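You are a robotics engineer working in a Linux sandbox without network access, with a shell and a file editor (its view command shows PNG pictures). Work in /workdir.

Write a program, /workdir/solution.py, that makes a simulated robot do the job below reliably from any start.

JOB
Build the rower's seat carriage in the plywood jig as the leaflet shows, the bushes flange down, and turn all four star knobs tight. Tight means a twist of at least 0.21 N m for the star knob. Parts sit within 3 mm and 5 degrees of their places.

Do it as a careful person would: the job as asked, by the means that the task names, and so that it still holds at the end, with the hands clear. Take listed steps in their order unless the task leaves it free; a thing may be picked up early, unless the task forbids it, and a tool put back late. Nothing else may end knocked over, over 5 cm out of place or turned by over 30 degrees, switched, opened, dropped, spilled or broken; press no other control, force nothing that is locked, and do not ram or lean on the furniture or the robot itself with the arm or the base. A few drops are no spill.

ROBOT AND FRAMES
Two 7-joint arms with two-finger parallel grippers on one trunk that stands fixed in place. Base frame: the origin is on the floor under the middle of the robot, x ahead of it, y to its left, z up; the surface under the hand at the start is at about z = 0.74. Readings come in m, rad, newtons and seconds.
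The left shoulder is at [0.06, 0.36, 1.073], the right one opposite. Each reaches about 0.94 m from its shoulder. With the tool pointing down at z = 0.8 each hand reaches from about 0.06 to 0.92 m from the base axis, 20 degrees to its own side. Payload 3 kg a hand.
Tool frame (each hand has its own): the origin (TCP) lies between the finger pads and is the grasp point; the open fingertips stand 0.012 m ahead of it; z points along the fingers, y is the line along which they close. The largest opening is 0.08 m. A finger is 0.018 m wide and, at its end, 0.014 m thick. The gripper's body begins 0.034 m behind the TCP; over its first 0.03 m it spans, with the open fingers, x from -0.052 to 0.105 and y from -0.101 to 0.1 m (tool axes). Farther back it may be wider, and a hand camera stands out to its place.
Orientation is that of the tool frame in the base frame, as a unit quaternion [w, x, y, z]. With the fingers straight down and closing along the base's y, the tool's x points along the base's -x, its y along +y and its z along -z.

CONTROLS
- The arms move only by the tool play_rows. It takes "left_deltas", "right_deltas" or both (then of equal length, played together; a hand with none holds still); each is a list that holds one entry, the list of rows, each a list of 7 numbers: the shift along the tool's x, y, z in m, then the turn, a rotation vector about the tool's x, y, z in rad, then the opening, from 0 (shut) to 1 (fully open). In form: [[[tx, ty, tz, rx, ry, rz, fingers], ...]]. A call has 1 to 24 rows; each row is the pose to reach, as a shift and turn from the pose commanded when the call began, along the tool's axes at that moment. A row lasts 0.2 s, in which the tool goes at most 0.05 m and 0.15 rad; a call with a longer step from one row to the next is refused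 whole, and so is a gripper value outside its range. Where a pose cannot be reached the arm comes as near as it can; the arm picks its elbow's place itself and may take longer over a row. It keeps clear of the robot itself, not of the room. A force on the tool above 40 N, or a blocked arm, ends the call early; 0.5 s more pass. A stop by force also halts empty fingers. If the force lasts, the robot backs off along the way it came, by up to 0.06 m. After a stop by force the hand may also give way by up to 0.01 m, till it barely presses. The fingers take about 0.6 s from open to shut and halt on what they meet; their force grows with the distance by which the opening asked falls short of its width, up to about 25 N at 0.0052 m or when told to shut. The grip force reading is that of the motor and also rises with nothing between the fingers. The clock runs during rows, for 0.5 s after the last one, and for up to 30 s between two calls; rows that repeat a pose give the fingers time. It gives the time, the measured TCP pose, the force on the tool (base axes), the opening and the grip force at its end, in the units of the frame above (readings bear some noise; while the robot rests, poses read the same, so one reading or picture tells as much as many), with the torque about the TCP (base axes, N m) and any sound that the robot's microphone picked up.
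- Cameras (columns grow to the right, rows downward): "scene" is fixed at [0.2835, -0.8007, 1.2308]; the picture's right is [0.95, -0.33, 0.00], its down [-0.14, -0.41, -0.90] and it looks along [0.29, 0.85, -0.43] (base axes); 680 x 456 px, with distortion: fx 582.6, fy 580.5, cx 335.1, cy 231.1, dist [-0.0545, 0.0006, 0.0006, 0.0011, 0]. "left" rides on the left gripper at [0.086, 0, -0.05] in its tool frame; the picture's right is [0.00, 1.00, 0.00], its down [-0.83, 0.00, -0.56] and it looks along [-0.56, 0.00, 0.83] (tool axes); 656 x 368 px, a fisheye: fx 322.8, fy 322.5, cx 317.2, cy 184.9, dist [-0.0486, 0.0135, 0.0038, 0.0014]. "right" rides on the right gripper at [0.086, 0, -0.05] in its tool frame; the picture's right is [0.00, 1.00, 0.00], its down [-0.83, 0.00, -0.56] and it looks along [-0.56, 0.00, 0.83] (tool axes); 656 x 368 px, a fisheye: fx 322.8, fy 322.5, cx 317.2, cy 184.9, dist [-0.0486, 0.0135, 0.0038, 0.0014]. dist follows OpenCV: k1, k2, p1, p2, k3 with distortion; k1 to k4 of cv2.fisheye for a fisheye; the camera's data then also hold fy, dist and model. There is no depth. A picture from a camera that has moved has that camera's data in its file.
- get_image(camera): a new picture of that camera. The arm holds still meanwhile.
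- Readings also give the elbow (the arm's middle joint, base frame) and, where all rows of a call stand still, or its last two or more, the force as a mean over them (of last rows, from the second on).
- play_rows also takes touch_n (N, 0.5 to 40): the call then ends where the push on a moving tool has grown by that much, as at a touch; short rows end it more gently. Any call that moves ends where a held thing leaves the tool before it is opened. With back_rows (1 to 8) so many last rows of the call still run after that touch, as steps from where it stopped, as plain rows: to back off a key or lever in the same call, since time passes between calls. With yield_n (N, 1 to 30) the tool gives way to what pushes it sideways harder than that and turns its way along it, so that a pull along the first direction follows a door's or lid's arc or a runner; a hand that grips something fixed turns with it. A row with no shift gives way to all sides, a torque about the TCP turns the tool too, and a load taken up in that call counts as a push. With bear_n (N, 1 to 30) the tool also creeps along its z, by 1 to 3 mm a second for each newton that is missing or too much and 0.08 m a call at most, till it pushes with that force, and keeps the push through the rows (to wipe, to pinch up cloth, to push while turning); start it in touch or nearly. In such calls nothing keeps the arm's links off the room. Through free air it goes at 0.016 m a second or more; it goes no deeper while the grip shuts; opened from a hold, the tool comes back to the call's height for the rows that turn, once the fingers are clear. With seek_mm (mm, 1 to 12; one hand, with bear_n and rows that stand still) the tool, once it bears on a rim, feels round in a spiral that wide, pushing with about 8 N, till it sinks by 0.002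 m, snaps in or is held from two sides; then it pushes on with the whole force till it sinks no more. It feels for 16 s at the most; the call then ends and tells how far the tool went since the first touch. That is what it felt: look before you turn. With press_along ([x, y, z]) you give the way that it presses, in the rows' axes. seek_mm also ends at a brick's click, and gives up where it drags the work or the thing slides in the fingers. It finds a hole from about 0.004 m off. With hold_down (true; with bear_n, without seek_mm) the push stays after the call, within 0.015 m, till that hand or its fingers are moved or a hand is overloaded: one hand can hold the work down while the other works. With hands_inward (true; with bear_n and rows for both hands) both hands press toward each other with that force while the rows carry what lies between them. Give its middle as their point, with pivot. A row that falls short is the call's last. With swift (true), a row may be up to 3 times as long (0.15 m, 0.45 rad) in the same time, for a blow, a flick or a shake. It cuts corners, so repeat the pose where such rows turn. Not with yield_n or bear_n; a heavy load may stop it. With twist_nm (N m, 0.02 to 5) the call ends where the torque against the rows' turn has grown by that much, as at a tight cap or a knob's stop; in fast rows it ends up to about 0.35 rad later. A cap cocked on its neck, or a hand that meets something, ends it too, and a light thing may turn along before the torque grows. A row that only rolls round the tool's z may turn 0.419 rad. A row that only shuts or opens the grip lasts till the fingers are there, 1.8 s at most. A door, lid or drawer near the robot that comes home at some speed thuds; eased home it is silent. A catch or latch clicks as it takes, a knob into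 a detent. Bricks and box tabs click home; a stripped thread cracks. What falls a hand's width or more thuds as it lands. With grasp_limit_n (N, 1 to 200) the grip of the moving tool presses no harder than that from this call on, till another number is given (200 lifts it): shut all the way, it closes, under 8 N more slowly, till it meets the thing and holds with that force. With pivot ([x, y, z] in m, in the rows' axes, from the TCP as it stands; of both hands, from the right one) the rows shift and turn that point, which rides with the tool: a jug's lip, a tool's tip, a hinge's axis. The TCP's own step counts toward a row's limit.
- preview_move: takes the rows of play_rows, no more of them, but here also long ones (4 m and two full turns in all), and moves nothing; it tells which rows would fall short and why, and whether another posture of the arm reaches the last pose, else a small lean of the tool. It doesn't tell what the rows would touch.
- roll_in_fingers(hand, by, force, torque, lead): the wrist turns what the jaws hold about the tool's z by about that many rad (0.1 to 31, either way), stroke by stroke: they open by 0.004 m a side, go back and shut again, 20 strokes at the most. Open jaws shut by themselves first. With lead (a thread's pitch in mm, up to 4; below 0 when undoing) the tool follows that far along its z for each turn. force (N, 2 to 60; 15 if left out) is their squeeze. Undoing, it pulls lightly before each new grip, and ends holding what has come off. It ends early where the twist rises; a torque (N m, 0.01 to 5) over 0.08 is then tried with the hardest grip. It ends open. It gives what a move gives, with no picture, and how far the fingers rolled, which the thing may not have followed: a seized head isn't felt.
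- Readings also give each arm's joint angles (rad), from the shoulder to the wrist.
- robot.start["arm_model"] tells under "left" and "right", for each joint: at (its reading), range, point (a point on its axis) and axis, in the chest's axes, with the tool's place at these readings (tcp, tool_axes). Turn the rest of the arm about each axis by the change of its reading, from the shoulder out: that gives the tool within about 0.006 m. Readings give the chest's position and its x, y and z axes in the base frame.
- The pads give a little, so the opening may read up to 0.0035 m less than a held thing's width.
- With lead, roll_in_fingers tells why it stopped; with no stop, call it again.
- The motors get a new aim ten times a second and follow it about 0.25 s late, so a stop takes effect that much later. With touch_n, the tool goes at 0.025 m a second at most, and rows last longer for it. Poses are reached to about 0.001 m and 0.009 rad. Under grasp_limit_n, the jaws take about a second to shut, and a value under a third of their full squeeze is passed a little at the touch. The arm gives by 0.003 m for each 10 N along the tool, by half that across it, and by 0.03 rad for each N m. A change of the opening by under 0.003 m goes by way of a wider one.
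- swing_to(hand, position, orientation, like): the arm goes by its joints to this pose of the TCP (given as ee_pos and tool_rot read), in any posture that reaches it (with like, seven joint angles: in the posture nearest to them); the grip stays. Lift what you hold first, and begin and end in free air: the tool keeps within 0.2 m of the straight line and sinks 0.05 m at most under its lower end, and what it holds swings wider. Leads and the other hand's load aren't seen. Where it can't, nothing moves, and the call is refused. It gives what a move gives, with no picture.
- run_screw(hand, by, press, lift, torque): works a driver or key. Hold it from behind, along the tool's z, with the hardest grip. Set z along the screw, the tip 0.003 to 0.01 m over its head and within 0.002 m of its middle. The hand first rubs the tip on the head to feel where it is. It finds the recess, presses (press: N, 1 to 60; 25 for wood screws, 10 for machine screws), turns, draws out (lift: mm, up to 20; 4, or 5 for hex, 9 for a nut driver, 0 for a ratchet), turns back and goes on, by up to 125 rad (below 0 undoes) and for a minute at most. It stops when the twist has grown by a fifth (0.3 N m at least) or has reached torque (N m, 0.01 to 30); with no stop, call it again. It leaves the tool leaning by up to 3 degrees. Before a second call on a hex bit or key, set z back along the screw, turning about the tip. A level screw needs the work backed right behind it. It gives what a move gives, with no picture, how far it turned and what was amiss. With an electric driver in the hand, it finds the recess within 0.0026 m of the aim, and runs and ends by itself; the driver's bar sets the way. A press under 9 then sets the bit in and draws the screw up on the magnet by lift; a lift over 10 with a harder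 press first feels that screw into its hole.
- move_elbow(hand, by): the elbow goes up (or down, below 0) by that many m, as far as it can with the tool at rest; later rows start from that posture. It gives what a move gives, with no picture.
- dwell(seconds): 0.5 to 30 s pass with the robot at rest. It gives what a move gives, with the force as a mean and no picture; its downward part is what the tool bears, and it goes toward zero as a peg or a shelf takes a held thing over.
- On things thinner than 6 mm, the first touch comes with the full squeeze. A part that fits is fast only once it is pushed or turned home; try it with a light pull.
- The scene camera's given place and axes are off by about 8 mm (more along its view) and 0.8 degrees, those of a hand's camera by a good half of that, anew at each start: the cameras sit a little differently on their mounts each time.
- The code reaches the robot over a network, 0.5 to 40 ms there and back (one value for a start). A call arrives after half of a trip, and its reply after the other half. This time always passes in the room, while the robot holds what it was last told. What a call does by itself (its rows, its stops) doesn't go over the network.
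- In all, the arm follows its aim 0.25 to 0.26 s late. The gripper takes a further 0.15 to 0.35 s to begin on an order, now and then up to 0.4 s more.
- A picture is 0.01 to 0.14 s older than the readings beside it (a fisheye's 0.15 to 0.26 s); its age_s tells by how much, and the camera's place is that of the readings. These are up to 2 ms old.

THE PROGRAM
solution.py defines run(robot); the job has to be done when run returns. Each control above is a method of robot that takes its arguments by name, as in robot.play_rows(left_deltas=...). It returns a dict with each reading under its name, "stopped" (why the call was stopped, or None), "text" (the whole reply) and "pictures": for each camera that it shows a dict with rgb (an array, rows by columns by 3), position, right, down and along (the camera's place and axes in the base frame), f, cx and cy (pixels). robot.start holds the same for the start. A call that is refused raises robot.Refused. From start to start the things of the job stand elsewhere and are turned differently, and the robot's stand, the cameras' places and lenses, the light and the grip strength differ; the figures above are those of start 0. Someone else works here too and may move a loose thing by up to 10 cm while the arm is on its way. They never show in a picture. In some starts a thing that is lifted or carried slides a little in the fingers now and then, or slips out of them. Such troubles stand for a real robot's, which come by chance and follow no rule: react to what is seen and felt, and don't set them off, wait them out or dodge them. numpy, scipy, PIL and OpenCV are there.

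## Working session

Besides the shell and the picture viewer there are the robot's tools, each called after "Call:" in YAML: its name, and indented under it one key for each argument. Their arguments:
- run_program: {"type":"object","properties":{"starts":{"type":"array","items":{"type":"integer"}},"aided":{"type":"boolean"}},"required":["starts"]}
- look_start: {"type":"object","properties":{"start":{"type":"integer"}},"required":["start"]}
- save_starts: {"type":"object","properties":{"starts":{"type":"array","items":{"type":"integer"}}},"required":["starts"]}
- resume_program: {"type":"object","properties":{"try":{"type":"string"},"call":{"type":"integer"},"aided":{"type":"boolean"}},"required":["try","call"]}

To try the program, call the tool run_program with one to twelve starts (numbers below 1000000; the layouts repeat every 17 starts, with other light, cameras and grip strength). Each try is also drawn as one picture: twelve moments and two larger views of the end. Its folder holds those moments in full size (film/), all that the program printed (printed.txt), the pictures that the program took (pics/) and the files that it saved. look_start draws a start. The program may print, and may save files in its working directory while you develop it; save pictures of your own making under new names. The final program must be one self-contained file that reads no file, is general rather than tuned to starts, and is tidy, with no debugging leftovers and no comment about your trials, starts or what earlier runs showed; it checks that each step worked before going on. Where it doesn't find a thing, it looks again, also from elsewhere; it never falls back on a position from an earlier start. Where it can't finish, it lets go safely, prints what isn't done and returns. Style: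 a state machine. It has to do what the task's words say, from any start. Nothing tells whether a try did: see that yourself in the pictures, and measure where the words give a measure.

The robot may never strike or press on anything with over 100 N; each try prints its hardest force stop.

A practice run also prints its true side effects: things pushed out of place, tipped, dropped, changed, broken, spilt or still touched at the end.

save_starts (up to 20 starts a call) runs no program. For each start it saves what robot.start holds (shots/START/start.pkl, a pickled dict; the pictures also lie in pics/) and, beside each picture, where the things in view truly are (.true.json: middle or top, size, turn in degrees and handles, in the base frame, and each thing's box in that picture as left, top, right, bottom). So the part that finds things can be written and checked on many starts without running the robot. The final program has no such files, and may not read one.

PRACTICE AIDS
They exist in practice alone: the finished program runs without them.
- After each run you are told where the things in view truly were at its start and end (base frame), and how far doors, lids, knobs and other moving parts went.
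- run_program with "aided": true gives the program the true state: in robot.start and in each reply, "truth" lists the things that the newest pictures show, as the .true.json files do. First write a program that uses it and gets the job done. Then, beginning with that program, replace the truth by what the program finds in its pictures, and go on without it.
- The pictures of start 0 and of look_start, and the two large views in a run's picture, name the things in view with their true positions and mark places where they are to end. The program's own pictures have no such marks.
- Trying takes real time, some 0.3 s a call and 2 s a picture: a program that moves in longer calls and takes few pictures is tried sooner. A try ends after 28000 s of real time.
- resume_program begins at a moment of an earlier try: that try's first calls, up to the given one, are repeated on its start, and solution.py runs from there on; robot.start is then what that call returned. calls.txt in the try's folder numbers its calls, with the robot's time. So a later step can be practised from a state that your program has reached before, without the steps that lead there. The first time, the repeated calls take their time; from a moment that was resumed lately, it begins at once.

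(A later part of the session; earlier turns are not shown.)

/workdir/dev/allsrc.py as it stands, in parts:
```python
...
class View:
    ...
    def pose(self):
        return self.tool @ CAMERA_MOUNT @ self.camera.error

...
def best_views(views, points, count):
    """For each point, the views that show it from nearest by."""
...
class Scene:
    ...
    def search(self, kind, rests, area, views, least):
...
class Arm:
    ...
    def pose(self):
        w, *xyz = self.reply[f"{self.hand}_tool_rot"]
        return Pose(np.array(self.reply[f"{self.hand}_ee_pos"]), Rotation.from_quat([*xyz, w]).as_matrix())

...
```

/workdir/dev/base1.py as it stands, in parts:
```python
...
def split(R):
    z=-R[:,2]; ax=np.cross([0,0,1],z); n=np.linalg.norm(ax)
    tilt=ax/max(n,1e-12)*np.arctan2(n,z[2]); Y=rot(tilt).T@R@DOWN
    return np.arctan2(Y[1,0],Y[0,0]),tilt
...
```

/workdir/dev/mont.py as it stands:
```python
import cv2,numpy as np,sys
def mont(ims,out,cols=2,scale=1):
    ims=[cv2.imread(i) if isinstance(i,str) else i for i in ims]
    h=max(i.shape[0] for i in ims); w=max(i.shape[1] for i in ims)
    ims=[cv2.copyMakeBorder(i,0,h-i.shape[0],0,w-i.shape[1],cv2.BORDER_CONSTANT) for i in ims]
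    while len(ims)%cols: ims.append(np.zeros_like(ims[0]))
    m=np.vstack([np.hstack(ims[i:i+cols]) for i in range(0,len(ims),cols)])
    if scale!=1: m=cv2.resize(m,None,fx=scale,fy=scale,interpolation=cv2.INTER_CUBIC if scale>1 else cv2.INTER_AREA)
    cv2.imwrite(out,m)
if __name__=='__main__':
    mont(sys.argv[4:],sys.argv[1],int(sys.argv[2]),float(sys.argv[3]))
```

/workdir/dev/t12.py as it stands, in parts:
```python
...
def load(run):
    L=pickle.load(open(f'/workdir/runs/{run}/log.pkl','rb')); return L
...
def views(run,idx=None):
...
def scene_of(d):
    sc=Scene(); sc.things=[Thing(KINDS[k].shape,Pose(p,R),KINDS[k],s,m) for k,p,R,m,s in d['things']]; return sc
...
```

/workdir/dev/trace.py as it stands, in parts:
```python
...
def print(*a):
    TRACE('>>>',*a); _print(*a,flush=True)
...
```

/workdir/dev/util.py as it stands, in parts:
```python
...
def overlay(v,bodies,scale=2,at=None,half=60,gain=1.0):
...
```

Call:
run_program:
  starts: [34,35,36,37,38,39,40,41,42,43,44,45]
  aided: true

```text
start 34: the program ran to its end; ended at 2319 s after 1306 calls; force stops 0; side effects: none; picture: runs/015_start34/film.png
truly, at the start (base frame, m): flanged bush middle [0.817, 0.137, 0.766], turned -84.0 degrees; large roller middle [0.721, -0.137, 0.764], turned -103.0 degrees; flanged bush middle [0.823, 0.236, 0.766], turned -45.0 degrees; large roller middle [0.697, -0.369, 0.764], turned -116.0 degrees; flanged bush middle [0.622, 0.321, 0.766], turned -81.0 degrees; small roller middle [0.507, -0.319, 0.764], turned 84.0 degrees; flanged bush middle [0.454, 0.038, 0.766], turned -142.0 degrees; small roller middle [0.625, -0.282, 0.764], turned 167.0 degrees; seat block middle [0.457, 0.194, 0.766], turned 17.0 degrees; cover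 plate middle [0.542, -0.161, 0.751], turned -8.0 degrees; star knob middle [0.672, 0.222, 0.76], turned 9.0 degrees; star knob middle [0.886, 0.384, 0.751], turned -174.0 degrees; star knob middle [0.672, 0.539, 0.751], turned 143.0 degrees; star knob middle [0.506, 0.336, 0.751], turned -163.0 degrees; peg board middle [0.72, 0.345, 0.752], turned -90.0 degrees; axle plate middle [0.657, 0.05, 0.789], turned -90.0 degrees
truly, at the end (base frame, m): flanged bush middle [0.619, 0.098, 0.788], turned -128.0 degrees; large roller middle [0.685, -0.025, 0.788], turned -57.0 degrees; large roller middle [0.685, 0.125, 0.788], turned -73.0 degrees; small roller middle [0.619, 0.098, 0.788], turned 91.0 degrees; small roller middle [0.62, 0.002, 0.788], turned -160.0 degrees; seat block middle [0.701, 0.05, 0.788], turned -90.0 degrees; cover plate middle [0.657, 0.05, 0.825], turned -90.0 degrees; star knob middle [0.685, 0.125, 0.829], turned 89.0 degrees; star knob middle [0.619, 0.002, 0.829], turned 35.0 degrees; star knob middle [0.685, -0.025, 0.829], turned -173.0 degrees; star knob middle [0.619, 0.098, 0.829], turned -143.0 degrees
In grasp: the bush left the fingers.
In carry: the bush left the fingers.
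In set_down: the bush left the fingers.
In carry: the small roller left the fingers.
In carry: the seat block left the fingers.
In carry: the cover plate left the fingers.
The seat carriage is built.
end 2039 2319.2 troubles 6

start 35: the program ran to its end; ended at 996 s after 779 calls; force stops 0; side effects: none; picture: runs/015_start35/film.png
truly, at the start (base frame, m): flanged bush middle [0.653, 0.473, 0.775], turned -17.0 degrees; large roller middle [0.459, -0.21, 0.764], turned -127.0 degrees; flanged bush middle [0.706, 0.231, 0.766], turned 95.0 degrees; large roller middle [0.777, 0.044, 0.764], turned -3.0 degrees; flanged bush middle [0.734, 0.169, 0.766], turned 94.0 degrees; small roller middle [0.388, 0.044, 0.764], turned -177.0 degrees; flanged bush middle [0.536, 0.6, 0.766], turned -65.0 degrees; small roller middle [0.415, -0.017, 0.764], turned -21.0 degrees; seat block middle [0.489, 0.306, 0.766], turned 89.0 degrees; cover plate middle [0.703, -0.219, 0.763], turned -62.0 degrees; star knob middle [0.612, 0.348, 0.76], turned -71.0 degrees; star knob middle [0.482, 0.407, 0.751], turned -32.0 degrees; star knob middle [0.562, 0.522, 0.751], turned 105.0 degrees; star knob middle [0.777, 0.269, 0.751], turned 17.0 degrees; axle plate middle [0.607, 0.1, 0.789], turned -90.0 degrees; peg board middle [0.67, 0.395, 0.752], turned -90.0 degrees
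truly, at the end (base frame, m): flanged bush middle [0.569, 0.052, 0.788], turned -51.0 degrees; large roller middle [0.635, 0.025, 0.788], turned 83.0 degrees; flanged bush middle [0.569, 0.148, 0.788], turned 62.0 degrees; large roller middle [0.634, 0.176, 0.788], turned -39.0 degrees; flanged bush middle [0.635, 0.025, 0.788], turned 35.0 degrees; small roller middle [0.568, 0.149, 0.788], turned 151.0 degrees; small roller middle [0.569, 0.052, 0.788], turned 24.0 degrees; seat block middle [0.612, 0.109, 0.773], turned -47.0 degrees; cover plate middle [0.703, -0.219, 0.763], turned -62.0 degrees; star knob middle [0.612, 0.348, 0.76], turned -71.0 degrees; star knob middle [0.482, 0.407, 0.751], turned -32.0 degrees; star knob middle [0.562, 0.522, 0.751], turned 105.0 degrees; star knob middle [0.777, 0.269, 0.751], turned 17.0 degrees; peg board middle [0.67, 0.395, 0.752], turned -90.0 degrees
In carry: the large roller left the fingers.
In carry: the seat block left the fingers.
No seat block can be picked as things stand.
No seat block can be picked as things stand.
No seat block can be picked as things stand.
No seat block can be picked as things stand.
Not done: seat block, cover plate, star knob, star knob, star knob, star knob.
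end 899 996.0 troubles 2

start 36: the program ran to its end; ended at 2014 s after 1084 calls; force stops 0; side effects: none; picture: runs/015_start36/film.png
truly, at the start (base frame, m): flanged bush middle [0.717, 0.266, 0.775], turned -42.0 degrees; large roller middle [0.72, -0.461, 0.764], turned 87.0 degrees; flanged bush middle [0.777, 0.082, 0.766], turned -139.0 degrees; large roller middle [0.502, -0.122, 0.764], turned 12.0 degrees; flanged bush middle [0.816, 0.416, 0.766], turned 151.0 degrees; small roller middle [0.589, -0.236, 0.764], turned 75.0 degrees; flanged bush middle [0.719, 0.473, 0.766], turned 8.0 degrees; small roller middle [0.505, -0.218, 0.764], turned -140.0 degrees; seat block middle [0.583, 0.268, 0.766], turned -75.0 degrees; cover plate middle [0.888, -0.34, 0.76], turned 80.0 degrees; star knob middle [0.701, 0.182, 0.76], turned -12.0 degrees; star knob middle [0.791, -0.008, 0.751], turned -128.0 degrees; star knob middle [0.807, 0.24, 0.751], turned -134.0 degrees; star knob middle [0.805, 0.173, 0.751], turned 10.0 degrees; axle plate middle [0.657, 0.0, 0.789], turned -90.0 degrees; peg board middle [0.695, 0.284, 0.752], turned -94.0 degrees
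truly, at the end (base frame, m): large roller middle [0.685, 0.075, 0.788], turned 113.0 degrees; large roller middle [0.684, -0.075, 0.788], turned 37.0 degrees; small roller middle [0.619, -0.048, 0.788], turned 104.0 degrees; small roller middle [0.619, 0.048, 0.788], turned 15.0 degrees; seat block middle [0.7, 0.0, 0.788], turned -90.0 degrees; cover plate middle [0.656, 0.0, 0.825], turned -90.0 degrees; star knob middle [0.619, 0.048, 0.829], turned -4.0 degrees; star knob middle [0.685, 0.075, 0.829], turned 152.0 degrees; star knob middle [0.685, -0.075, 0.829], turned -61.0 degrees; star knob middle [0.619, -0.048, 0.829], turned -80.0 degrees
In carry: the small roller left the fingers.
In carry: the cover plate left the fingers.
In carry: the star knob left the fingers.
The seat carriage is built.
end 1737 2014.4 troubles 3

start 37: the program ran to its end; ended at 2173 s after 1408 calls; force stops 0; side effects: none; picture: runs/015_start37/film.png
truly, at the start (base frame, m): flanged bush middle [0.542, 0.221, 0.766], turned -99.0 degrees; large roller middle [0.764, -0.155, 0.764], turned 83.0 degrees; flanged bush middle [0.783, 0.561, 0.766], turned 88.0 degrees; large roller middle [0.482, -0.114, 0.764], turned 13.0 degrees; flanged bush middle [0.454, 0.273, 0.766], turned 119.0 degrees; small roller middle [0.625, -0.435, 0.764], turned 80.0 degrees; flanged bush middle [0.83, 0.08, 0.766], turned 63.0 degrees; small roller middle [0.645, -0.209, 0.764], turned -179.0 degrees; seat block middle [0.798, -0.045, 0.766], turned 45.0 degrees; cover plate middle [0.864, -0.308, 0.76], turned -84.0 degrees; star knob middle [0.85, 0.361, 0.751], turned -109.0 degrees; star knob middle [0.714, 0.443, 0.76], turned 111.0 degrees; star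 knob middle [0.664, 0.52, 0.751], turned -81.0 degrees; star knob middle [0.553, 0.349, 0.751], turned -67.0 degrees; peg board middle [0.72, 0.345, 0.752], turned -90.0 degrees; axle plate middle [0.657, 0.05, 0.789], turned -90.0 degrees
truly, at the end (base frame, m): large roller middle [0.684, 0.125, 0.788], turned 108.0 degrees; large roller middle [0.684, -0.025, 0.788], turned 44.0 degrees; small roller middle [0.619, 0.098, 0.788], turned 25.0 degrees; small roller middle [0.619, 0.002, 0.788], turned -139.0 degrees; seat block middle [0.701, 0.05, 0.788], turned 90.0 degrees; cover plate middle [0.656, 0.05, 0.825], turned -90.0 degrees; star knob middle [0.619, 0.098, 0.829], turned 38.0 degrees; star knob middle [0.676, 0.503, 0.754], turned -51.0 degrees; star knob middle [0.685, -0.025, 0.829], turned 55.0 degrees; star knob middle [0.685, 0.125, 0.829], turned -22.0 degrees
In mount: the bush doesn't go home.
In grasp: the fingers shut to 0.000 m, not on the small roller.
In carry: the small roller left the fingers.
In carry: the seat block left the fingers.
In carry: the cover plate left the fingers.
In tighten: the knob doesn't get tight.
In carry: the star knob left the fingers.
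No star knob can be picked as things stand.
No star knob can be picked as things stand.
No star knob can be picked as things stand.
No star knob can be picked as things stand.
Not done: star knob.
end 1738 2173.4 troubles 7

start 38: the program ran to its end; ended at 1793 s after 936 calls; force stops 0; side effects: none; picture: runs/015_start38/film.png
truly, at the start (base frame, m): flanged bush middle [0.748, 0.499, 0.766], turned 17.0 degrees; large roller middle [0.748, -0.029, 0.764], turned -120.0 degrees; flanged bush middle [0.501, 0.382, 0.766], turned -6.0 degrees; large roller middle [0.477, 0.008, 0.764], turned -43.0 degrees; flanged bush middle [0.559, 0.292, 0.766], turned -98.0 degrees; small roller middle [0.509, -0.49, 0.764], turned 94.0 degrees; flanged bush middle [0.627, 0.242, 0.775], turned -116.0 degrees; small roller middle [0.394, -0.074, 0.764], turned -163.0 degrees; seat block middle [0.424, 0.143, 0.766], turned 49.0 degrees; cover plate middle [0.64, -0.174, 0.758], turned 161.0 degrees; star knob middle [0.478, 0.238, 0.751], turned -151.0 degrees; star knob middle [0.769, 0.157, 0.751], turned -6.0 degrees; star knob middle [0.827, 0.34, 0.751], turned -13.0 degrees; star knob middle [0.455, 0.299, 0.751], turned -8.0 degrees; axle plate middle [0.607, 0.05, 0.789], turned -90.0 degrees; plate rest middle [0.717, -0.264, 0.746], turned -97.0 degrees
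truly, at the end (base frame, m): large roller middle [0.634, -0.025, 0.788], turned -116.0 degrees; small roller middle [0.57, 0.097, 0.788], turned 117.0 degrees; small roller middle [0.569, 0.002, 0.788], turned -135.0 degrees; cover plate middle [0.607, 0.05, 0.825], turned -90.0 degrees; star knob middle [0.635, 0.125, 0.829], turned -29.0 degrees; star knob middle [0.569, 0.001, 0.829], turned 157.0 degrees; star knob middle [0.635, -0.025, 0.829], turned 136.0 degrees; star knob middle [0.569, 0.097, 0.829], turned 57.0 degrees; peg board middle [0.67, 0.345, 0.752], turned -90.0 degrees
In carry: the seat block left the fingers.
In carry: the cover plate left the fingers.
In carry: the star knob left the fingers.
The seat carriage is built.
end 1616 1792.7 troubles 3

start 39: the program ran to its end; ended at 2120 s after 1171 calls; force stops 2, the hardest at 40 N; side effects: none; picture: runs/015_start39/film.png
truly, at the start (base frame, m): flanged bush middle [0.783, 0.214, 0.766], turned -120.0 degrees; large roller middle [0.496, -0.084, 0.764], turned 128.0 degrees; flanged bush middle [0.711, 0.235, 0.748], turned 11.0 degrees; large roller middle [0.415, 0.104, 0.764], turned 48.0 degrees; flanged bush middle [0.698, 0.567, 0.766], turned 118.0 degrees; small roller middle [0.737, 0.02, 0.764], turned -116.0 degrees; flanged bush middle [0.744, 0.146, 0.766], turned -98.0 degrees; small roller middle [0.42, -0.085, 0.764], turned 169.0 degrees; seat block middle [0.533, 0.35, 0.766], turned 148.0 degrees; cover plate middle [0.673, -0.278, 0.76], turned -43.0 degrees; star knob middle [0.661, 0.254, 0.754], turned -1.0 degrees; star knob middle [0.787, 0.375, 0.751], turned -164.0 degrees; star knob middle [0.53, 0.441, 0.751], turned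 -49.0 degrees; star knob middle [0.646, 0.33, 0.76], turned -109.0 degrees; plate rest middle [0.625, -0.219, 0.746], turned -86.0 degrees; peg board middle [0.67, 0.395, 0.752], turned -90.0 degrees
truly, at the end (base frame, m): large roller middle [0.634, 0.025, 0.788], turned 154.0 degrees; small roller middle [0.569, 0.148, 0.788], turned 88.0 degrees; small roller middle [0.569, 0.052, 0.788], turned -172.0 degrees; cover plate middle [0.607, 0.101, 0.825], turned -90.0 degrees; star knob middle [0.569, 0.148, 0.829], turned -176.0 degrees; star knob middle [0.569, 0.052, 0.829], turned -89.0 degrees; star knob middle [0.634, 0.025, 0.829], turned 20.0 degrees; star knob middle [0.635, 0.175, 0.829], turned -29.0 degrees; plate rest middle [0.625, -0.219, 0.746], turned -86.0 degrees; peg board middle [0.67, 0.395, 0.752], turned -90.0 degrees
In carry: the bush left the fingers.
In grasp: the hand didn't get to the bush.
The bush is no longer where it was.
In carry: the small roller left the fingers.
In carry: the star knob left the fingers.
The seat carriage is built.
end 1933 2119.8 troubles 4

start 40: the program ran to its end; ended at 1858 s after 1105 calls; force stops 0; side effects: none; picture: runs/015_start40/film.png
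truly, at the start (base frame, m): flanged bush middle [0.637, 0.262, 0.775], turned 18.0 degrees; large roller middle [0.369, -0.216, 0.764], turned 43.0 degrees; flanged bush middle [0.78, -0.095, 0.766], turned 67.0 degrees; large roller middle [0.44, -0.045, 0.764], turned -109.0 degrees; flanged bush middle [0.477, 0.341, 0.766], turned -93.0 degrees; small roller middle [0.481, -0.388, 0.764], turned -5.0 degrees; flanged bush middle [0.453, 0.019, 0.766], turned 24.0 degrees; small roller middle [0.684, -0.541, 0.764], turned -81.0 degrees; seat block middle [0.526, 0.105, 0.766], turned 90.0 degrees; cover plate middle [0.676, -0.29, 0.76], turned -175.0 degrees; star knob middle [0.728, -0.041, 0.751], turned -179.0 degrees; star knob middle [0.791, 0.282, 0.751], turned -19.0 degrees; star knob middle [0.731, -0.1, 0.751], turned 92.0 degrees; star knob middle [0.779, -0.029, 0.751], turned 78.0 degrees; peg board middle [0.68, 0.194, 0.752], turned -97.0 degrees; axle plate middle [0.607, -0.1, 0.789], turned -90.0 degrees
truly, at the end (base frame, m): large roller middle [0.635, -0.024, 0.788], turned 68.0 degrees; large roller middle [0.635, -0.174, 0.788], turned -76.0 degrees; small roller middle [0.57, -0.147, 0.788], turned 45.0 degrees; small roller middle [0.569, -0.051, 0.788], turned -48.0 degrees; seat block middle [0.651, -0.099, 0.788], turned 90.0 degrees; cover plate middle [0.607, -0.099, 0.825], turned -90.0 degrees; star knob middle [0.635, -0.174, 0.829], turned 147.0 degrees; star knob middle [0.569, -0.051, 0.829], turned 89.0 degrees; star knob middle [0.501, 0.086, 0.754], turned 151.0 degrees; star knob middle [0.635, -0.024, 0.829], turned -86.0 degrees
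In carry: the bush left the fingers.
In carry: the small roller left the fingers.
The star knob is no longer where it was.
In carry: the star knob left the fingers.
No star knob can be picked as things stand.
No star knob can be picked as things stand.
No star knob can be picked as things stand.
No star knob can be picked as things stand.
Not done: star knob.
end 1624 1857.9 troubles 3

start 41: the program ran to its end; ended at 2142 s after 1125 calls; force stops 0; side effects: none; picture: runs/015_start41/film.png
truly, at the start (base frame, m): flanged bush middle [0.631, 0.164, 0.766], turned -164.0 degrees; large roller middle [0.567, -0.33, 0.764], turned 169.0 degrees; flanged bush middle [0.649, 0.395, 0.748], turned -104.0 degrees; large roller middle [0.629, -0.432, 0.764], turned 114.0 degrees; flanged bush middle [0.532, 0.152, 0.766], turned -130.0 degrees; small roller middle [0.702, -0.333, 0.764], turned -174.0 degrees; flanged bush middle [0.582, 0.063, 0.766], turned -25.0 degrees; small roller middle [0.582, -0.211, 0.764], turned -32.0 degrees; seat block middle [0.508, 0.05, 0.766], turned -149.0 degrees; cover plate middle [0.841, -0.334, 0.763], turned 90.0 degrees; star knob middle [0.944, 0.35, 0.751], turned 160.0 degrees; star knob middle [0.583, -0.036, 0.751], turned -97.0 degrees; star knob middle [0.589, 0.226, 0.751], turned 13.0 degrees; star knob middle [0.849, 0.019, 0.751], turned 16.0 degrees; peg board middle [0.741, 0.287, 0.752], turned -95.0 degrees; axle plate middle [0.707, -0.05, 0.789], turned -90.0 degrees
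truly, at the end (base frame, m): large roller middle [0.735, -0.124, 0.788], turned -165.0 degrees; small roller middle [0.669, -0.002, 0.788], turned -142.0 degrees; small roller middle [0.669, -0.098, 0.788], turned -2.0 degrees; cover plate middle [0.708, -0.05, 0.825], turned -90.0 degrees; star knob middle [0.669, -0.002, 0.829], turned 150.0 degrees; star knob middle [0.735, -0.125, 0.829], turned 93.0 degrees; star knob middle [0.735, 0.025, 0.829], turned 97.0 degrees; star knob middle [0.669, -0.098, 0.829], turned 23.0 degrees
In carry: the bush left the fingers.
In carry: the seat block left the fingers.
In carry: the cover plate left the fingers.
The seat carriage is built.
end 1956 2141.8 troubles 3

start 42: the program ran to its end; ended at 1166 s after 931 calls; force stops 1, the hardest at 40 N; side effects: none; picture: runs/015_start42/film.png
truly, at the start (base frame, m): flanged bush middle [0.593, 0.465, 0.766], turned -153.0 degrees; large roller middle [0.575, 0.201, 0.764], turned 119.0 degrees; flanged bush middle [0.77, 0.593, 0.766], turned -156.0 degrees; large roller middle [0.719, -0.088, 0.764], turned 88.0 degrees; flanged bush middle [0.841, 0.098, 0.766], turned -172.0 degrees; small roller middle [0.459, -0.102, 0.764], turned 25.0 degrees; flanged bush middle [0.68, 0.251, 0.766], turned 157.0 degrees; small roller middle [0.683, -0.227, 0.764], turned 135.0 degrees; seat block middle [0.56, 0.333, 0.766], turned 136.0 degrees; cover plate middle [0.733, -0.391, 0.751], turned 177.0 degrees; star knob middle [0.68, 0.56, 0.751], turned 127.0 degrees; star knob middle [0.91, 0.504, 0.751], turned 124.0 degrees; star knob middle [0.817, -0.056, 0.751], turned 159.0 degrees; star knob middle [0.653, 0.35, 0.751], turned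 38.0 degrees; axle plate middle [0.707, 0.1, 0.789], turned -90.0 degrees; peg board middle [0.77, 0.395, 0.752], turned -90.0 degrees
truly, at the end (base frame, m): flanged bush middle [0.735, 0.025, 0.788], turned -143.0 degrees; large roller middle [0.736, 0.176, 0.788], turned 88.0 degrees; flanged bush middle [0.669, 0.148, 0.788], turned 162.0 degrees; large roller middle [0.735, 0.025, 0.788], turned 88.0 degrees; flanged bush middle [0.668, 0.052, 0.788], turned 167.0 degrees; small roller middle [0.668, 0.053, 0.789], turned 54.0 degrees; small roller middle [0.669, 0.148, 0.788], turned 146.0 degrees; seat block middle [0.751, 0.1, 0.788], turned 90.0 degrees; cover plate middle [0.7, -0.042, 0.798], turned -115.0 degrees; star knob middle [0.68, 0.56, 0.751], turned 127.0 degrees; star knob middle [0.91, 0.504, 0.751], turned 124.0 degrees; star knob middle [0.501, 0.041, 0.751], turned 29.0 degrees; star knob middle [0.653, 0.35, 0.751], turned 38.0 degrees
In carry: the bush left the fingers.
In carry: the small roller left the fingers.
In carry: the cover plate left the fingers.
No cover plate can be picked as things stand.
No cover plate can be picked as things stand.
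No cover plate can be picked as things stand.
No cover plate can be picked as things stand.
Not done: cover plate, star knob, star knob, star knob, star knob.
end 1025 1165.9 troubles 3

start 43: the program ran to its end; ended at 2872 s after 1898 calls; force stops 0; side effects: none; picture: runs/015_start43/film.png
truly, at the start (base frame, m): flanged bush middle [0.575, 0.282, 0.766], turned 33.0 degrees; large roller middle [0.493, -0.31, 0.764], turned 161.0 degrees; flanged bush middle [0.48, 0.259, 0.766], turned -70.0 degrees; large roller middle [0.742, -0.12, 0.764], turned 169.0 degrees; flanged bush middle [0.502, 0.198, 0.766], turned 33.0 degrees; small roller middle [0.607, -0.177, 0.764], turned 68.0 degrees; flanged bush middle [0.549, 0.154, 0.766], turned 129.0 degrees; small roller middle [0.436, -0.391, 0.764], turned -59.0 degrees; seat block middle [0.568, 0.356, 0.766], turned -72.0 degrees; cover plate middle [0.813, -0.375, 0.759], turned -31.0 degrees; star knob middle [0.772, 0.43, 0.751], turned 49.0 degrees; star knob middle [0.774, 0.184, 0.751], turned 149.0 degrees; star knob middle [0.571, 0.212, 0.751], turned 56.0 degrees; star knob middle [0.741, 0.074, 0.751], turned 151.0 degrees; peg board middle [0.67, 0.295, 0.752], turned -90.0 degrees; axle plate middle [0.607, 0.0, 0.789], turned -90.0 degrees
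truly, at the end (base frame, m): large roller middle [0.634, 0.074, 0.788], turned -156.0 degrees; large roller middle [0.634, -0.075, 0.788], turned -158.0 degrees; flanged bush middle [0.569, 0.047, 0.788], turned 13.0 degrees; small roller middle [0.569, -0.049, 0.788], turned 74.0 degrees; small roller middle [0.568, 0.047, 0.788], turned -27.0 degrees; seat block middle [0.65, 0.0, 0.788], turned -90.0 degrees; cover plate middle [0.607, -0.001, 0.825], turned -90.0 degrees; star knob middle [0.418, 0.0, 0.751], turned -75.0 degrees; star knob middle [0.569, -0.048, 0.829], turned -142.0 degrees; star knob middle [0.634, -0.075, 0.829], turned 36.0 degrees; star knob middle [0.634, 0.074, 0.829], turned -130.0 degrees; peg board middle [0.67, 0.295, 0.752], turned -90.0 degrees
The large roller is no longer where it was.
The large roller is no longer where it was.
In carry: the seat block left the fingers.
In carry: the cover plate left the fingers.
In carry: the star knob left the fingers.
In mount: the star knob met something above its place.
In mount: the star knob met something above its place.
In mount: the star knob met something above its place.
In mount: the star knob met something above its place.
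In mount: the star knob met something above its place.
In mount: the star knob met something above its place.
In mount: the star knob met something above its place.
In mount: the star knob met something above its place.
In mount: the star knob met something above its place.
In mount: the star knob met something above its place.
In mount: the star knob met something above its place.
In mount: the star knob met something above its place.
In mount: the star knob met something above its place.
In mount: the star knob met something above its place.
In mount: the star knob met something above its place.
In mount: the star knob met something above its place.
In mount: the star knob met something above its place.
In mount: the star knob met something above its place.
In mount: the star knob met something above its place.
In mount: the star knob met something above its place.
In mount: the star knob met something above its place.
In mount: the star knob met something above its place.
In mount: the star knob met something above its place.
In mount: the star knob met something above its place.
In mount: the star knob met something above its place.
In mount: the star knob met something above its place.
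In mount: the star knob met something above its place.
Not done: star knob, star knob.
end 2265 2872.4 troubles 30

start 44: the program ran to its end; ended at 1019 s after 790 calls; force stops 0; side effects: none; picture: runs/015_start44/film.png
truly, at the start (base frame, m): flanged bush middle [0.78, 0.197, 0.766], turned 44.0 degrees; large roller middle [0.832, -0.381, 0.764], turned -56.0 degrees; flanged bush middle [0.733, 0.282, 0.775], turned -175.0 degrees; large roller middle [0.794, -0.113, 0.764], turned 134.0 degrees; flanged bush middle [0.535, 0.246, 0.766], turned -165.0 degrees; small roller middle [0.78, -0.256, 0.764], turned 119.0 degrees; flanged bush middle [0.825, 0.319, 0.766], turned 28.0 degrees; small roller middle [0.487, -0.032, 0.764], turned -38.0 degrees; seat block middle [0.531, 0.178, 0.766], turned -42.0 degrees; cover plate middle [0.679, -0.221, 0.763], turned -88.0 degrees; star knob middle [0.875, 0.373, 0.751], turned -3.0 degrees; star knob middle [0.714, 0.524, 0.751], turned -48.0 degrees; star knob middle [0.79, 0.077, 0.751], turned -13.0 degrees; star knob middle [0.49, 0.416, 0.751], turned -93.0 degrees; axle plate middle [0.657, 0.05, 0.789], turned -90.0 degrees; peg board middle [0.72, 0.345, 0.752], turned -90.0 degrees
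truly, at the end (base frame, m): flanged bush middle [0.619, 0.098, 0.788], turned 17.0 degrees; large roller middle [0.684, -0.026, 0.788], turned -23.0 degrees; large roller middle [0.685, 0.124, 0.788], turned -7.0 degrees; small roller middle [0.618, 0.098, 0.788], turned 147.0 degrees; flanged bush middle [0.619, 0.002, 0.788], turned -7.0 degrees; small roller middle [0.618, 0.002, 0.788], turned -13.0 degrees; seat block middle [0.701, 0.049, 0.788], turned -90.0 degrees; cover plate middle [0.66, 0.024, 0.836], turned -90.0 degrees; star knob middle [0.875, 0.373, 0.751], turned -3.0 degrees; star knob middle [0.714, 0.524, 0.751], turned -48.0 degrees; star knob middle [0.79, 0.077, 0.751], turned -13.0 degrees; star knob middle [0.49, 0.416, 0.751], turned -93.0 degrees
In carry: the large roller left the fingers.
In carry: the cover plate left the fingers.
No cover plate can be picked as things stand.
No cover plate can be picked as things stand.
No cover plate can be picked as things stand.
No cover plate can be picked as things stand.
Not done: cover plate, star knob, star knob, star knob, star knob.
end 967 1018.5 troubles 2

start 45: the program ran to its end; ended at 1812 s after 925 calls; force stops 0; side effects: none; picture: runs/015_start45/film.png
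truly, at the start (base frame, m): flanged bush middle [0.582, 0.16, 0.766], turned -146.0 degrees; large roller middle [0.442, -0.492, 0.764], turned -77.0 degrees; flanged bush middle [0.818, 0.289, 0.766], turned -32.0 degrees; large roller middle [0.756, -0.012, 0.764], turned 97.0 degrees; flanged bush middle [0.448, 0.085, 0.766], turned -120.0 degrees; small roller middle [0.673, -0.419, 0.764], turned 69.0 degrees; flanged bush middle [0.734, 0.072, 0.766], turned 32.0 degrees; small roller middle [0.54, -0.34, 0.764], turned -177.0 degrees; seat block middle [0.432, 0.204, 0.766], turned -104.0 degrees; cover plate middle [0.685, -0.245, 0.759], turned 173.0 degrees; star knob middle [0.507, 0.235, 0.751], turned -9.0 degrees; star knob middle [0.691, 0.284, 0.76], turned -169.0 degrees; star knob middle [0.776, 0.196, 0.751], turned 138.0 degrees; star knob middle [0.495, -0.04, 0.751], turned -108.0 degrees; peg board middle [0.67, 0.295, 0.752], turned -90.0 degrees; axle plate middle [0.607, 0.0, 0.789], turned -90.0 degrees
truly, at the end (base frame, m): large roller middle [0.634, -0.074, 0.788], turned 120.0 degrees; small roller middle [0.569, 0.048, 0.788], turned 97.0 degrees; small roller middle [0.568, -0.047, 0.788], turned -162.0 degrees; cover plate middle [0.607, 0.001, 0.825], turned -90.0 degrees; star knob middle [0.569, 0.049, 0.829], turned 93.0 degrees; star knob middle [0.569, -0.047, 0.829], turned -70.0 degrees; star knob middle [0.635, 0.075, 0.829], turned -149.0 degrees; star knob middle [0.634, -0.075, 0.829], turned 94.0 degrees; peg board middle [0.67, 0.295, 0.752], turned -90.0 degrees
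In carry: the small roller left the fingers.
In carry: the seat block left the fingers.
In carry: the cover plate left the fingers.
The seat carriage is built.
end 1630 1812.3 troubles 3
```

```bash
cd /workdir/runs; for n in 35 37 40 42 44; do echo "== $n"; grep -v -e ' off ' -e elbow -e '  now' 015_start$n/trace.txt | awk '/DROP/{buf=""} {buf=buf $0 "\n"} END{printf "%s",buf}' | grep -v -e 'follow jig' | head -6 | cut -c1-330; done; echo == 43; grep -v -e ' off ' -e elbow -e '  now' 015_start43/trace.txt | awk '/DROP star/{p=1} p' | head -42 | cut -c1-260; grep -c ' off ' 015*/trace.txt | tr '\n' ' '; grep staging 015*/trace.txt
```

```text
== 35
[ 647 v97 c550] DROP seat block [0.644 0.109 0.89 ]
[ 647 v97 c551] >>> In carry: the seat block left the fingers.
[ 696 v115 c610] slot seat block [-0.022 -0.028  1.096] -0.0104
[ 704 v115 c610] survey 18 (leaflet [0.922 0.1   0.873] 0.74) (seat block [0.612 0.109 0.773] 0.79) missing ['plate rest']
[ 710 v115 c610] >>> No seat block can be picked as things stand.
[ 758 v133 c665] slot seat block [ 0.4  0.  16.4] 0.0299
== 37
[ 843 v158 c862] DROP cover plate [0.56  0.025 0.863]
[ 844 v158 c863] >>> In carry: the cover plate left the fingers.
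[ 897 v176 c924] slot cover plate [ 0.163  0.11  -0.568] 0.116
[ 902 v176 c924] survey 18 (leaflet [0.969 0.061 0.873] 0.728) (cover plate [0.535 0.01  0.765] 0.828) missing []
[ 912 v178 c930] approach cover plate [0.535 0.01  0.765] 0.847 0.772 0.936
[ 920 v178 c943] grasp left (-1.35 [ 0.054 -0.237  0.   ]) margin 0.002 False [-0.347 -0.    -0.832] 0.018
== 40
[1076 v135 c788] DROP star knob [0.513 0.051 0.85 ]
[1077 v135 c789] >>> In carry: the star knob left the fingers.
[1119 v153 c848] slot star knob [-0.  -0.1  3.2] 0.0319
[1120 v153 c848] slot star knob [0.  0.  4.6] 0.0293
[1120 v153 c848] slot star knob [-0.006  0.002  2.481] 0.0288
[1129 v153 c848] survey 18 (leaflet [ 0.924 -0.087  0.873] 0.809) (star knob [0.501 0.241 0.75 ] 0.769) (star knob [0.501 0.086 0.755] 0.618) missing []
== 42
[ 787 v128 c702] DROP cover plate [0.713 0.024 0.865]
[ 788 v128 c703] >>> In carry: the cover plate left the fingers.
[ 838 v146 c761] slot cover plate [ 0.001  0.288 -0.802] 0.119
[ 849 v146 c761] survey 18 (leaflet [1.001 0.104 0.873] 0.748) (star knob [0.91  0.504 0.75 ] 0.74) missing ['cover plate']
[ 849 v146 c761] >>> No cover plate can be picked as things stand.
[ 908 v164 c817] slot cover plate [ 0.18  -0.098  0.201] 0.0775
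== 44
[ 724 v101 c561] DROP cover plate [0.66  0.051 0.865]
[ 725 v101 c562] >>> In carry: the cover plate left the fingers.
[ 770 v119 c621] slot cover plate [ 0.8  0.  13.3] 0.228
[ 779 v119 c621] survey 18 (jig [0.658 0.05  0.782] 0.426) (leaflet [0.967 0.042 0.873] 0.784) (star knob [0.714 0.525 0.749] 0.779) missing ['cover plate']
[ 779 v119 c621] >>> No cover plate can be picked as things stand.
[ 833 v137 c676] slot cover plate [ 0.7  0.  -4.7] 0.129
== 43
[ 899 v137 c767] DROP star knob [0.635 0.075 0.866]
[ 900 v137 c768] >>> In carry: the star knob left the fingers.
[ 952 v155 c827] follow jig [-0.18  -0.402  0.   ] 0.531 [0.443] [0.443]
[ 952 v155 c827] slot star knob [-0.044  0.099 -0.182] 0.0145
[ 953 v155 c827] slot star knob [-0.015 -0.004  2.062] 0.0228
[ 954 v155 c827] slot star knob [-0.013  0.012  2.778] 0.0165
[ 954 v155 c827] slot star knob [0.  0.  3.7] 0.0216
[ 964 v155 c827] survey 18 (jig [0.607 0.    0.783] 0.464) (leaflet [0.922 0.    0.873] 0.809) missing ['plate rest', 'star knob']
[ 975 v157 c834] approach star knob [0.42  0.04  0.751] 0.843 0.807 0.878
[ 981 v157 c845] grasp left (-0.118 [ 0.001  0.002 -0.   ]) margin 0.012 False [-0.239 -0.     0.201] 0.0282
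[ 990 v158 c855] load [0.    0.    0.198] 0.397
[ 992 v158 c856] >>> In mount: the star knob met something above its place.
[ 996 v159 c859] load [0.    0.    0.091] 0.398
[ 996 v159 c859] set down star knob [0.42  0.    0.758] (-0.785 [-0. -0.  0.])
[ 999 v159 c861] touched [-0.731  1.231  0.199]
[1009 v162 c872] approach star knob [0.419 0.001 0.751] 0.831 0.802 0.86
[1015 v162 c882] grasp left (0.274 [ 0.003  0.003 -0.   ]) margin 0.012 False [0.321 0.    0.202] 0.0285
[1021 v163 c889] load [-0.    -0.     0.392] 0.404
[1023 v163 c890] >>> In mount: the star knob met something above its place.
[1027 v164 c893] load [-0.     0.     0.366] 0.303
[1027 v164 c893] set down star knob [ 0.42  -0.     0.758] (-0.785 [-0. -0.  0.])
[1031 v164 c895] touched [ 0.373 -0.573 -0.002]
[1043 v167 c907] approach star knob [0.42 0.   0.75] 0.866 0.869 0.862
[1048 v167 c920] grasp right (0.274 [ 0.018  0.013 -0.   ]) margin 0.012 False [ 1.161 -0.    -0.512] 0.0287
[1054 v168 c927] load [-0.     0.     1.477] 0.408
[1058 v168 c932] felt [-0.4 -0.3  5. ]
[1066 v168 c933] sought [0.4 0.4 4.9] True
[1127 v168 c934] roll [-0.564 -0.755  0.926] ['fingers rolled: 18.5', 'strokes: 7']
[1189 v168 c935] roll [-0.764 -1.755 -2.474] ['fingers rolled: 15.708', 'strokes: 6']
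[1226 v168 c936] roll [-1.264 -0.955 -2.774] ['fingers rolled: 2.566', 'strokes: 5', 'stopped: the twist at the wrist rose to the torque asked for']
[1232 v168 c938] proof stopped in row 2 (right hand): the torque grew by the amount asked; the commanded pose is now the measured one [0.28, 0.0, -0.18] 0.03
[1236 v169 c943] inspect star knob [ 0.041 -0.054 -1.425] 0.839
[1242 v171 c950] approach star knob [0.773 0.184 0.751] 0.815 0.781 0.849
[1248 v171 c962] grasp left (0.518 [ 0. -0.  0.]) margin 0.005 False [ 0.357 -0.    -0.099] 0.0284
[1254 v172 c969] load [-0.    -0.     0.237] 0.301
[1256 v172 c970] >>> In mount: the star knob met something above its place.
[1259 v173 c973] load [0.    0.    0.258] 0.349
[1259 v173 c973] set down star knob [ 0.42  -0.     0.758] (-0.785 [-0. -0.  0.])
[1262 v173 c975] touched [ 0.548 -0.448 -0.101]
[1270 v176 c987] approach star knob [ 0.42  -0.001  0.751] 0.833 0.803 0.863
[1275 v176 c1000] grasp right (0.258 [ 0.002 -0.001  0.   ]) margin 0.012 False [0.478 0.    0.1  ] 0.0284
[1281 v177 c1007] load [-0.     0.     0.289] 0.386
015_start34/trace.txt:38 015_start35/trace.txt:7 015_start36/trace.txt:45 015_start37/trace.txt:36 015_start38/trace.txt:6 015_start39/trace.txt:15 015_start40/trace.txt:25 015_start41/trace.txt:30 015_start42/trace.txt:3 015_start43/trace.txt:15 015_start44/trace.txt:3 015_start45/trace.txt:17 
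```

```bash
cd /workdir/dev; cat > a11.py <<'E'
from util import *
import re
for r in sorted(glob.glob(f'/workdir/runs/{sys.argv[1]}_*')):
    C=pickle.load(open(r+'/calls.pkl','rb'))
    for i,c in enumerate(C):
        t=c.get('text','')
        ls=[l for l in t.split('\n') if not l.startswith(('clock','left_','right_','chest','stops so')) and 'joints allow' not in l and not re.search('changed by as much|fingers rolled|strokes:|out of reach|since the first touch|twist at the wrist|it sank and|torque grew|held thing left',l) and l.strip()]
        if ls and c['name']!='get_image':
            h='left' if 'left_deltas' in c['args'] or c['args'].get('hand')=='left' else 'right'
            print(r[-2:],i+1,c['name'],c['stack'][1:5],h,c.get(h+'_ee_pos'),c.get(h+'_ft_force'),[l[:170] for l in ls])
E
python3 a11.py 015 | cut -c1-420 | head -40
```

```text
35 335 play_rows ['_move2', 'travel', 'carry', 'attempt'] right [0.5469, -0.091, 0.8734] [-0.1, 0.3, -0.1] ['heard: thud']
37 659 play_rows ['_move2', 'travel', 'carry', 'attempt'] right [0.6672, 0.0433, 0.8888] [0.4, 0.4, 0.8] ['heard: thud']
37 1139 play_rows ['play', 'move', '_move2', 'travel'] left [0.6979, 0.2322, 0.8905] [-0.3, -2.7, 0.2] ['heard: thud']
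38 460 play_rows ['_move2', 'travel', 'carry', 'attempt'] left [0.6516, 0.0482, 0.8869] [1.2, 0.9, -0.3] ['heard: thud']
38 880 roll_in_fingers ['roll', 'tighten', 'attempt', 'run'] left [0.6345, -0.0251, 0.838] [0.8, 1.0, 0.8] ['stopped: it turns too hard, or the strokes slip, at about 0.22 N m']
39 441 play_rows ['play', 'feel', 'grasp', 'attempt'] right [0.4446, -0.2552, 0.754] [0.5, -0.2, 0.8] ['stopped in row 13 (right hand): the force on the tool passed its limit at 40 N (the readings are from after the stop); the commanded pose is now the measured one']
39 549 play_rows ['play', 'feel', 'grasp', 'attempt'] right [0.4458, -0.3037, 0.7538] [0.0, -0.4, 1.2] ['stopped in row 13 (right hand): the force on the tool passed its limit at 40 N (the readings are from after the stop); the commanded pose is now the measured one']
39 1061 play_rows ['_move2', 'travel', 'carry', 'attempt'] left [0.7223, 0.2784, 0.8915] [-0.2, 0.2, 0.1] ['heard: thud']
40 278 play_rows ['_move2', 'travel', 'carry', 'attempt'] left [0.5697, -0.0514, 0.8871] [0.0, -0.7, 0.2] ['heard: thud']
41 697 play_rows ['_move2', 'travel', 'carry', 'attempt'] right [0.7509, -0.0477, 0.8867] [0.0, 0.2, 0.1] ['heard: thud']
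42 207 play_rows ['play', 'move', '_move2', 'travel'] left [0.669, 0.1486, 0.887] [0.0, -0.3, -0.1] ['heard: thud']
42 336 play_rows ['play', 'feel', 'grasp', 'attempt'] left [0.404, 0.1773, 0.7539] [-1.6, 0.4, 4.5] ['stopped in row 13 (left hand): the force on the tool passed its limit at 40 N (the readings are from after the stop); the commanded pose is now the measured one']
42 541 play_rows ['_move2', 'travel', 'carry', 'attempt'] right [0.6719, 0.0352, 0.8754] [0.6, -0.2, -0.2] ['heard: thud']
45 386 play_rows ['_move2', 'travel', 'carry', 'attempt'] right [0.57, -0.0472, 0.8853] [0.6, -0.1, -0.2] ['heard: thud']
```

```bash
cd /workdir/dev; cat > v3.py <<'E'
from t12 import *
ims=[]
for run,rng,at in (('015_start43',range(137,155),(0.635,0.075,0.83)),('015_start37',range(-18,0),(0.676,0.503,0.754)),('015_start40',range(135,153),(0.501,0.086,0.754)),('015_start35',range(97,115),(0.612,0.109,0.773)),('015_start42',range(128,146),(0.7,-0.042,0.798)),('015_start44',range(101,119),(0.66,0.024,0.836))):
    L,vs=views(run,lambda L:[i%len(L) for i in rng]); g=[vs[i%len(L)] for i in rng]; at=np.array(at); sc=scene_of(L[(rng[-1]+1)%len(L) if rng[-1]>0 else -1])
    near=[t for t in sc.things if not t.mounted and np.linalg.norm(t.middle-at)<0.03]
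    print(run,[(t.kind.name,t.middle,t.pose.R[2].round(2),t.score) for t in near])
    half=50 if run[-2:] in('43','37','40') else 150
    ims+= [cv2.resize(overlay(v,near,scale=3 if half==50 else 1,at=at,half=half,gain=1.3),(300,300)) for v in best_views(g,at[None],2)[0]]
cv2.imwrite('m.png',np.vstack([np.hstack(ims[i:i+4]) for i in (0,4,8)]))
E
python3 v3.py
```

```text
015_start43 []
015_start37 [('star knob', array([0.6748, 0.5029, 0.754 ]), array([0.07, 1.  , 0.06]), np.float64(0.6171631654649413))]
015_start40 [('star knob', array([0.5008, 0.0857, 0.7547]), array([0.05, 1.  , 0.02]), np.float64(0.6179321654180449))]
015_start35 [('seat block', array([0.6116, 0.1087, 0.7728]), array([-1.  ,  0.01,  0.  ]), np.float64(0.7904805412633072))]
015_start42 []
015_start44 []
```

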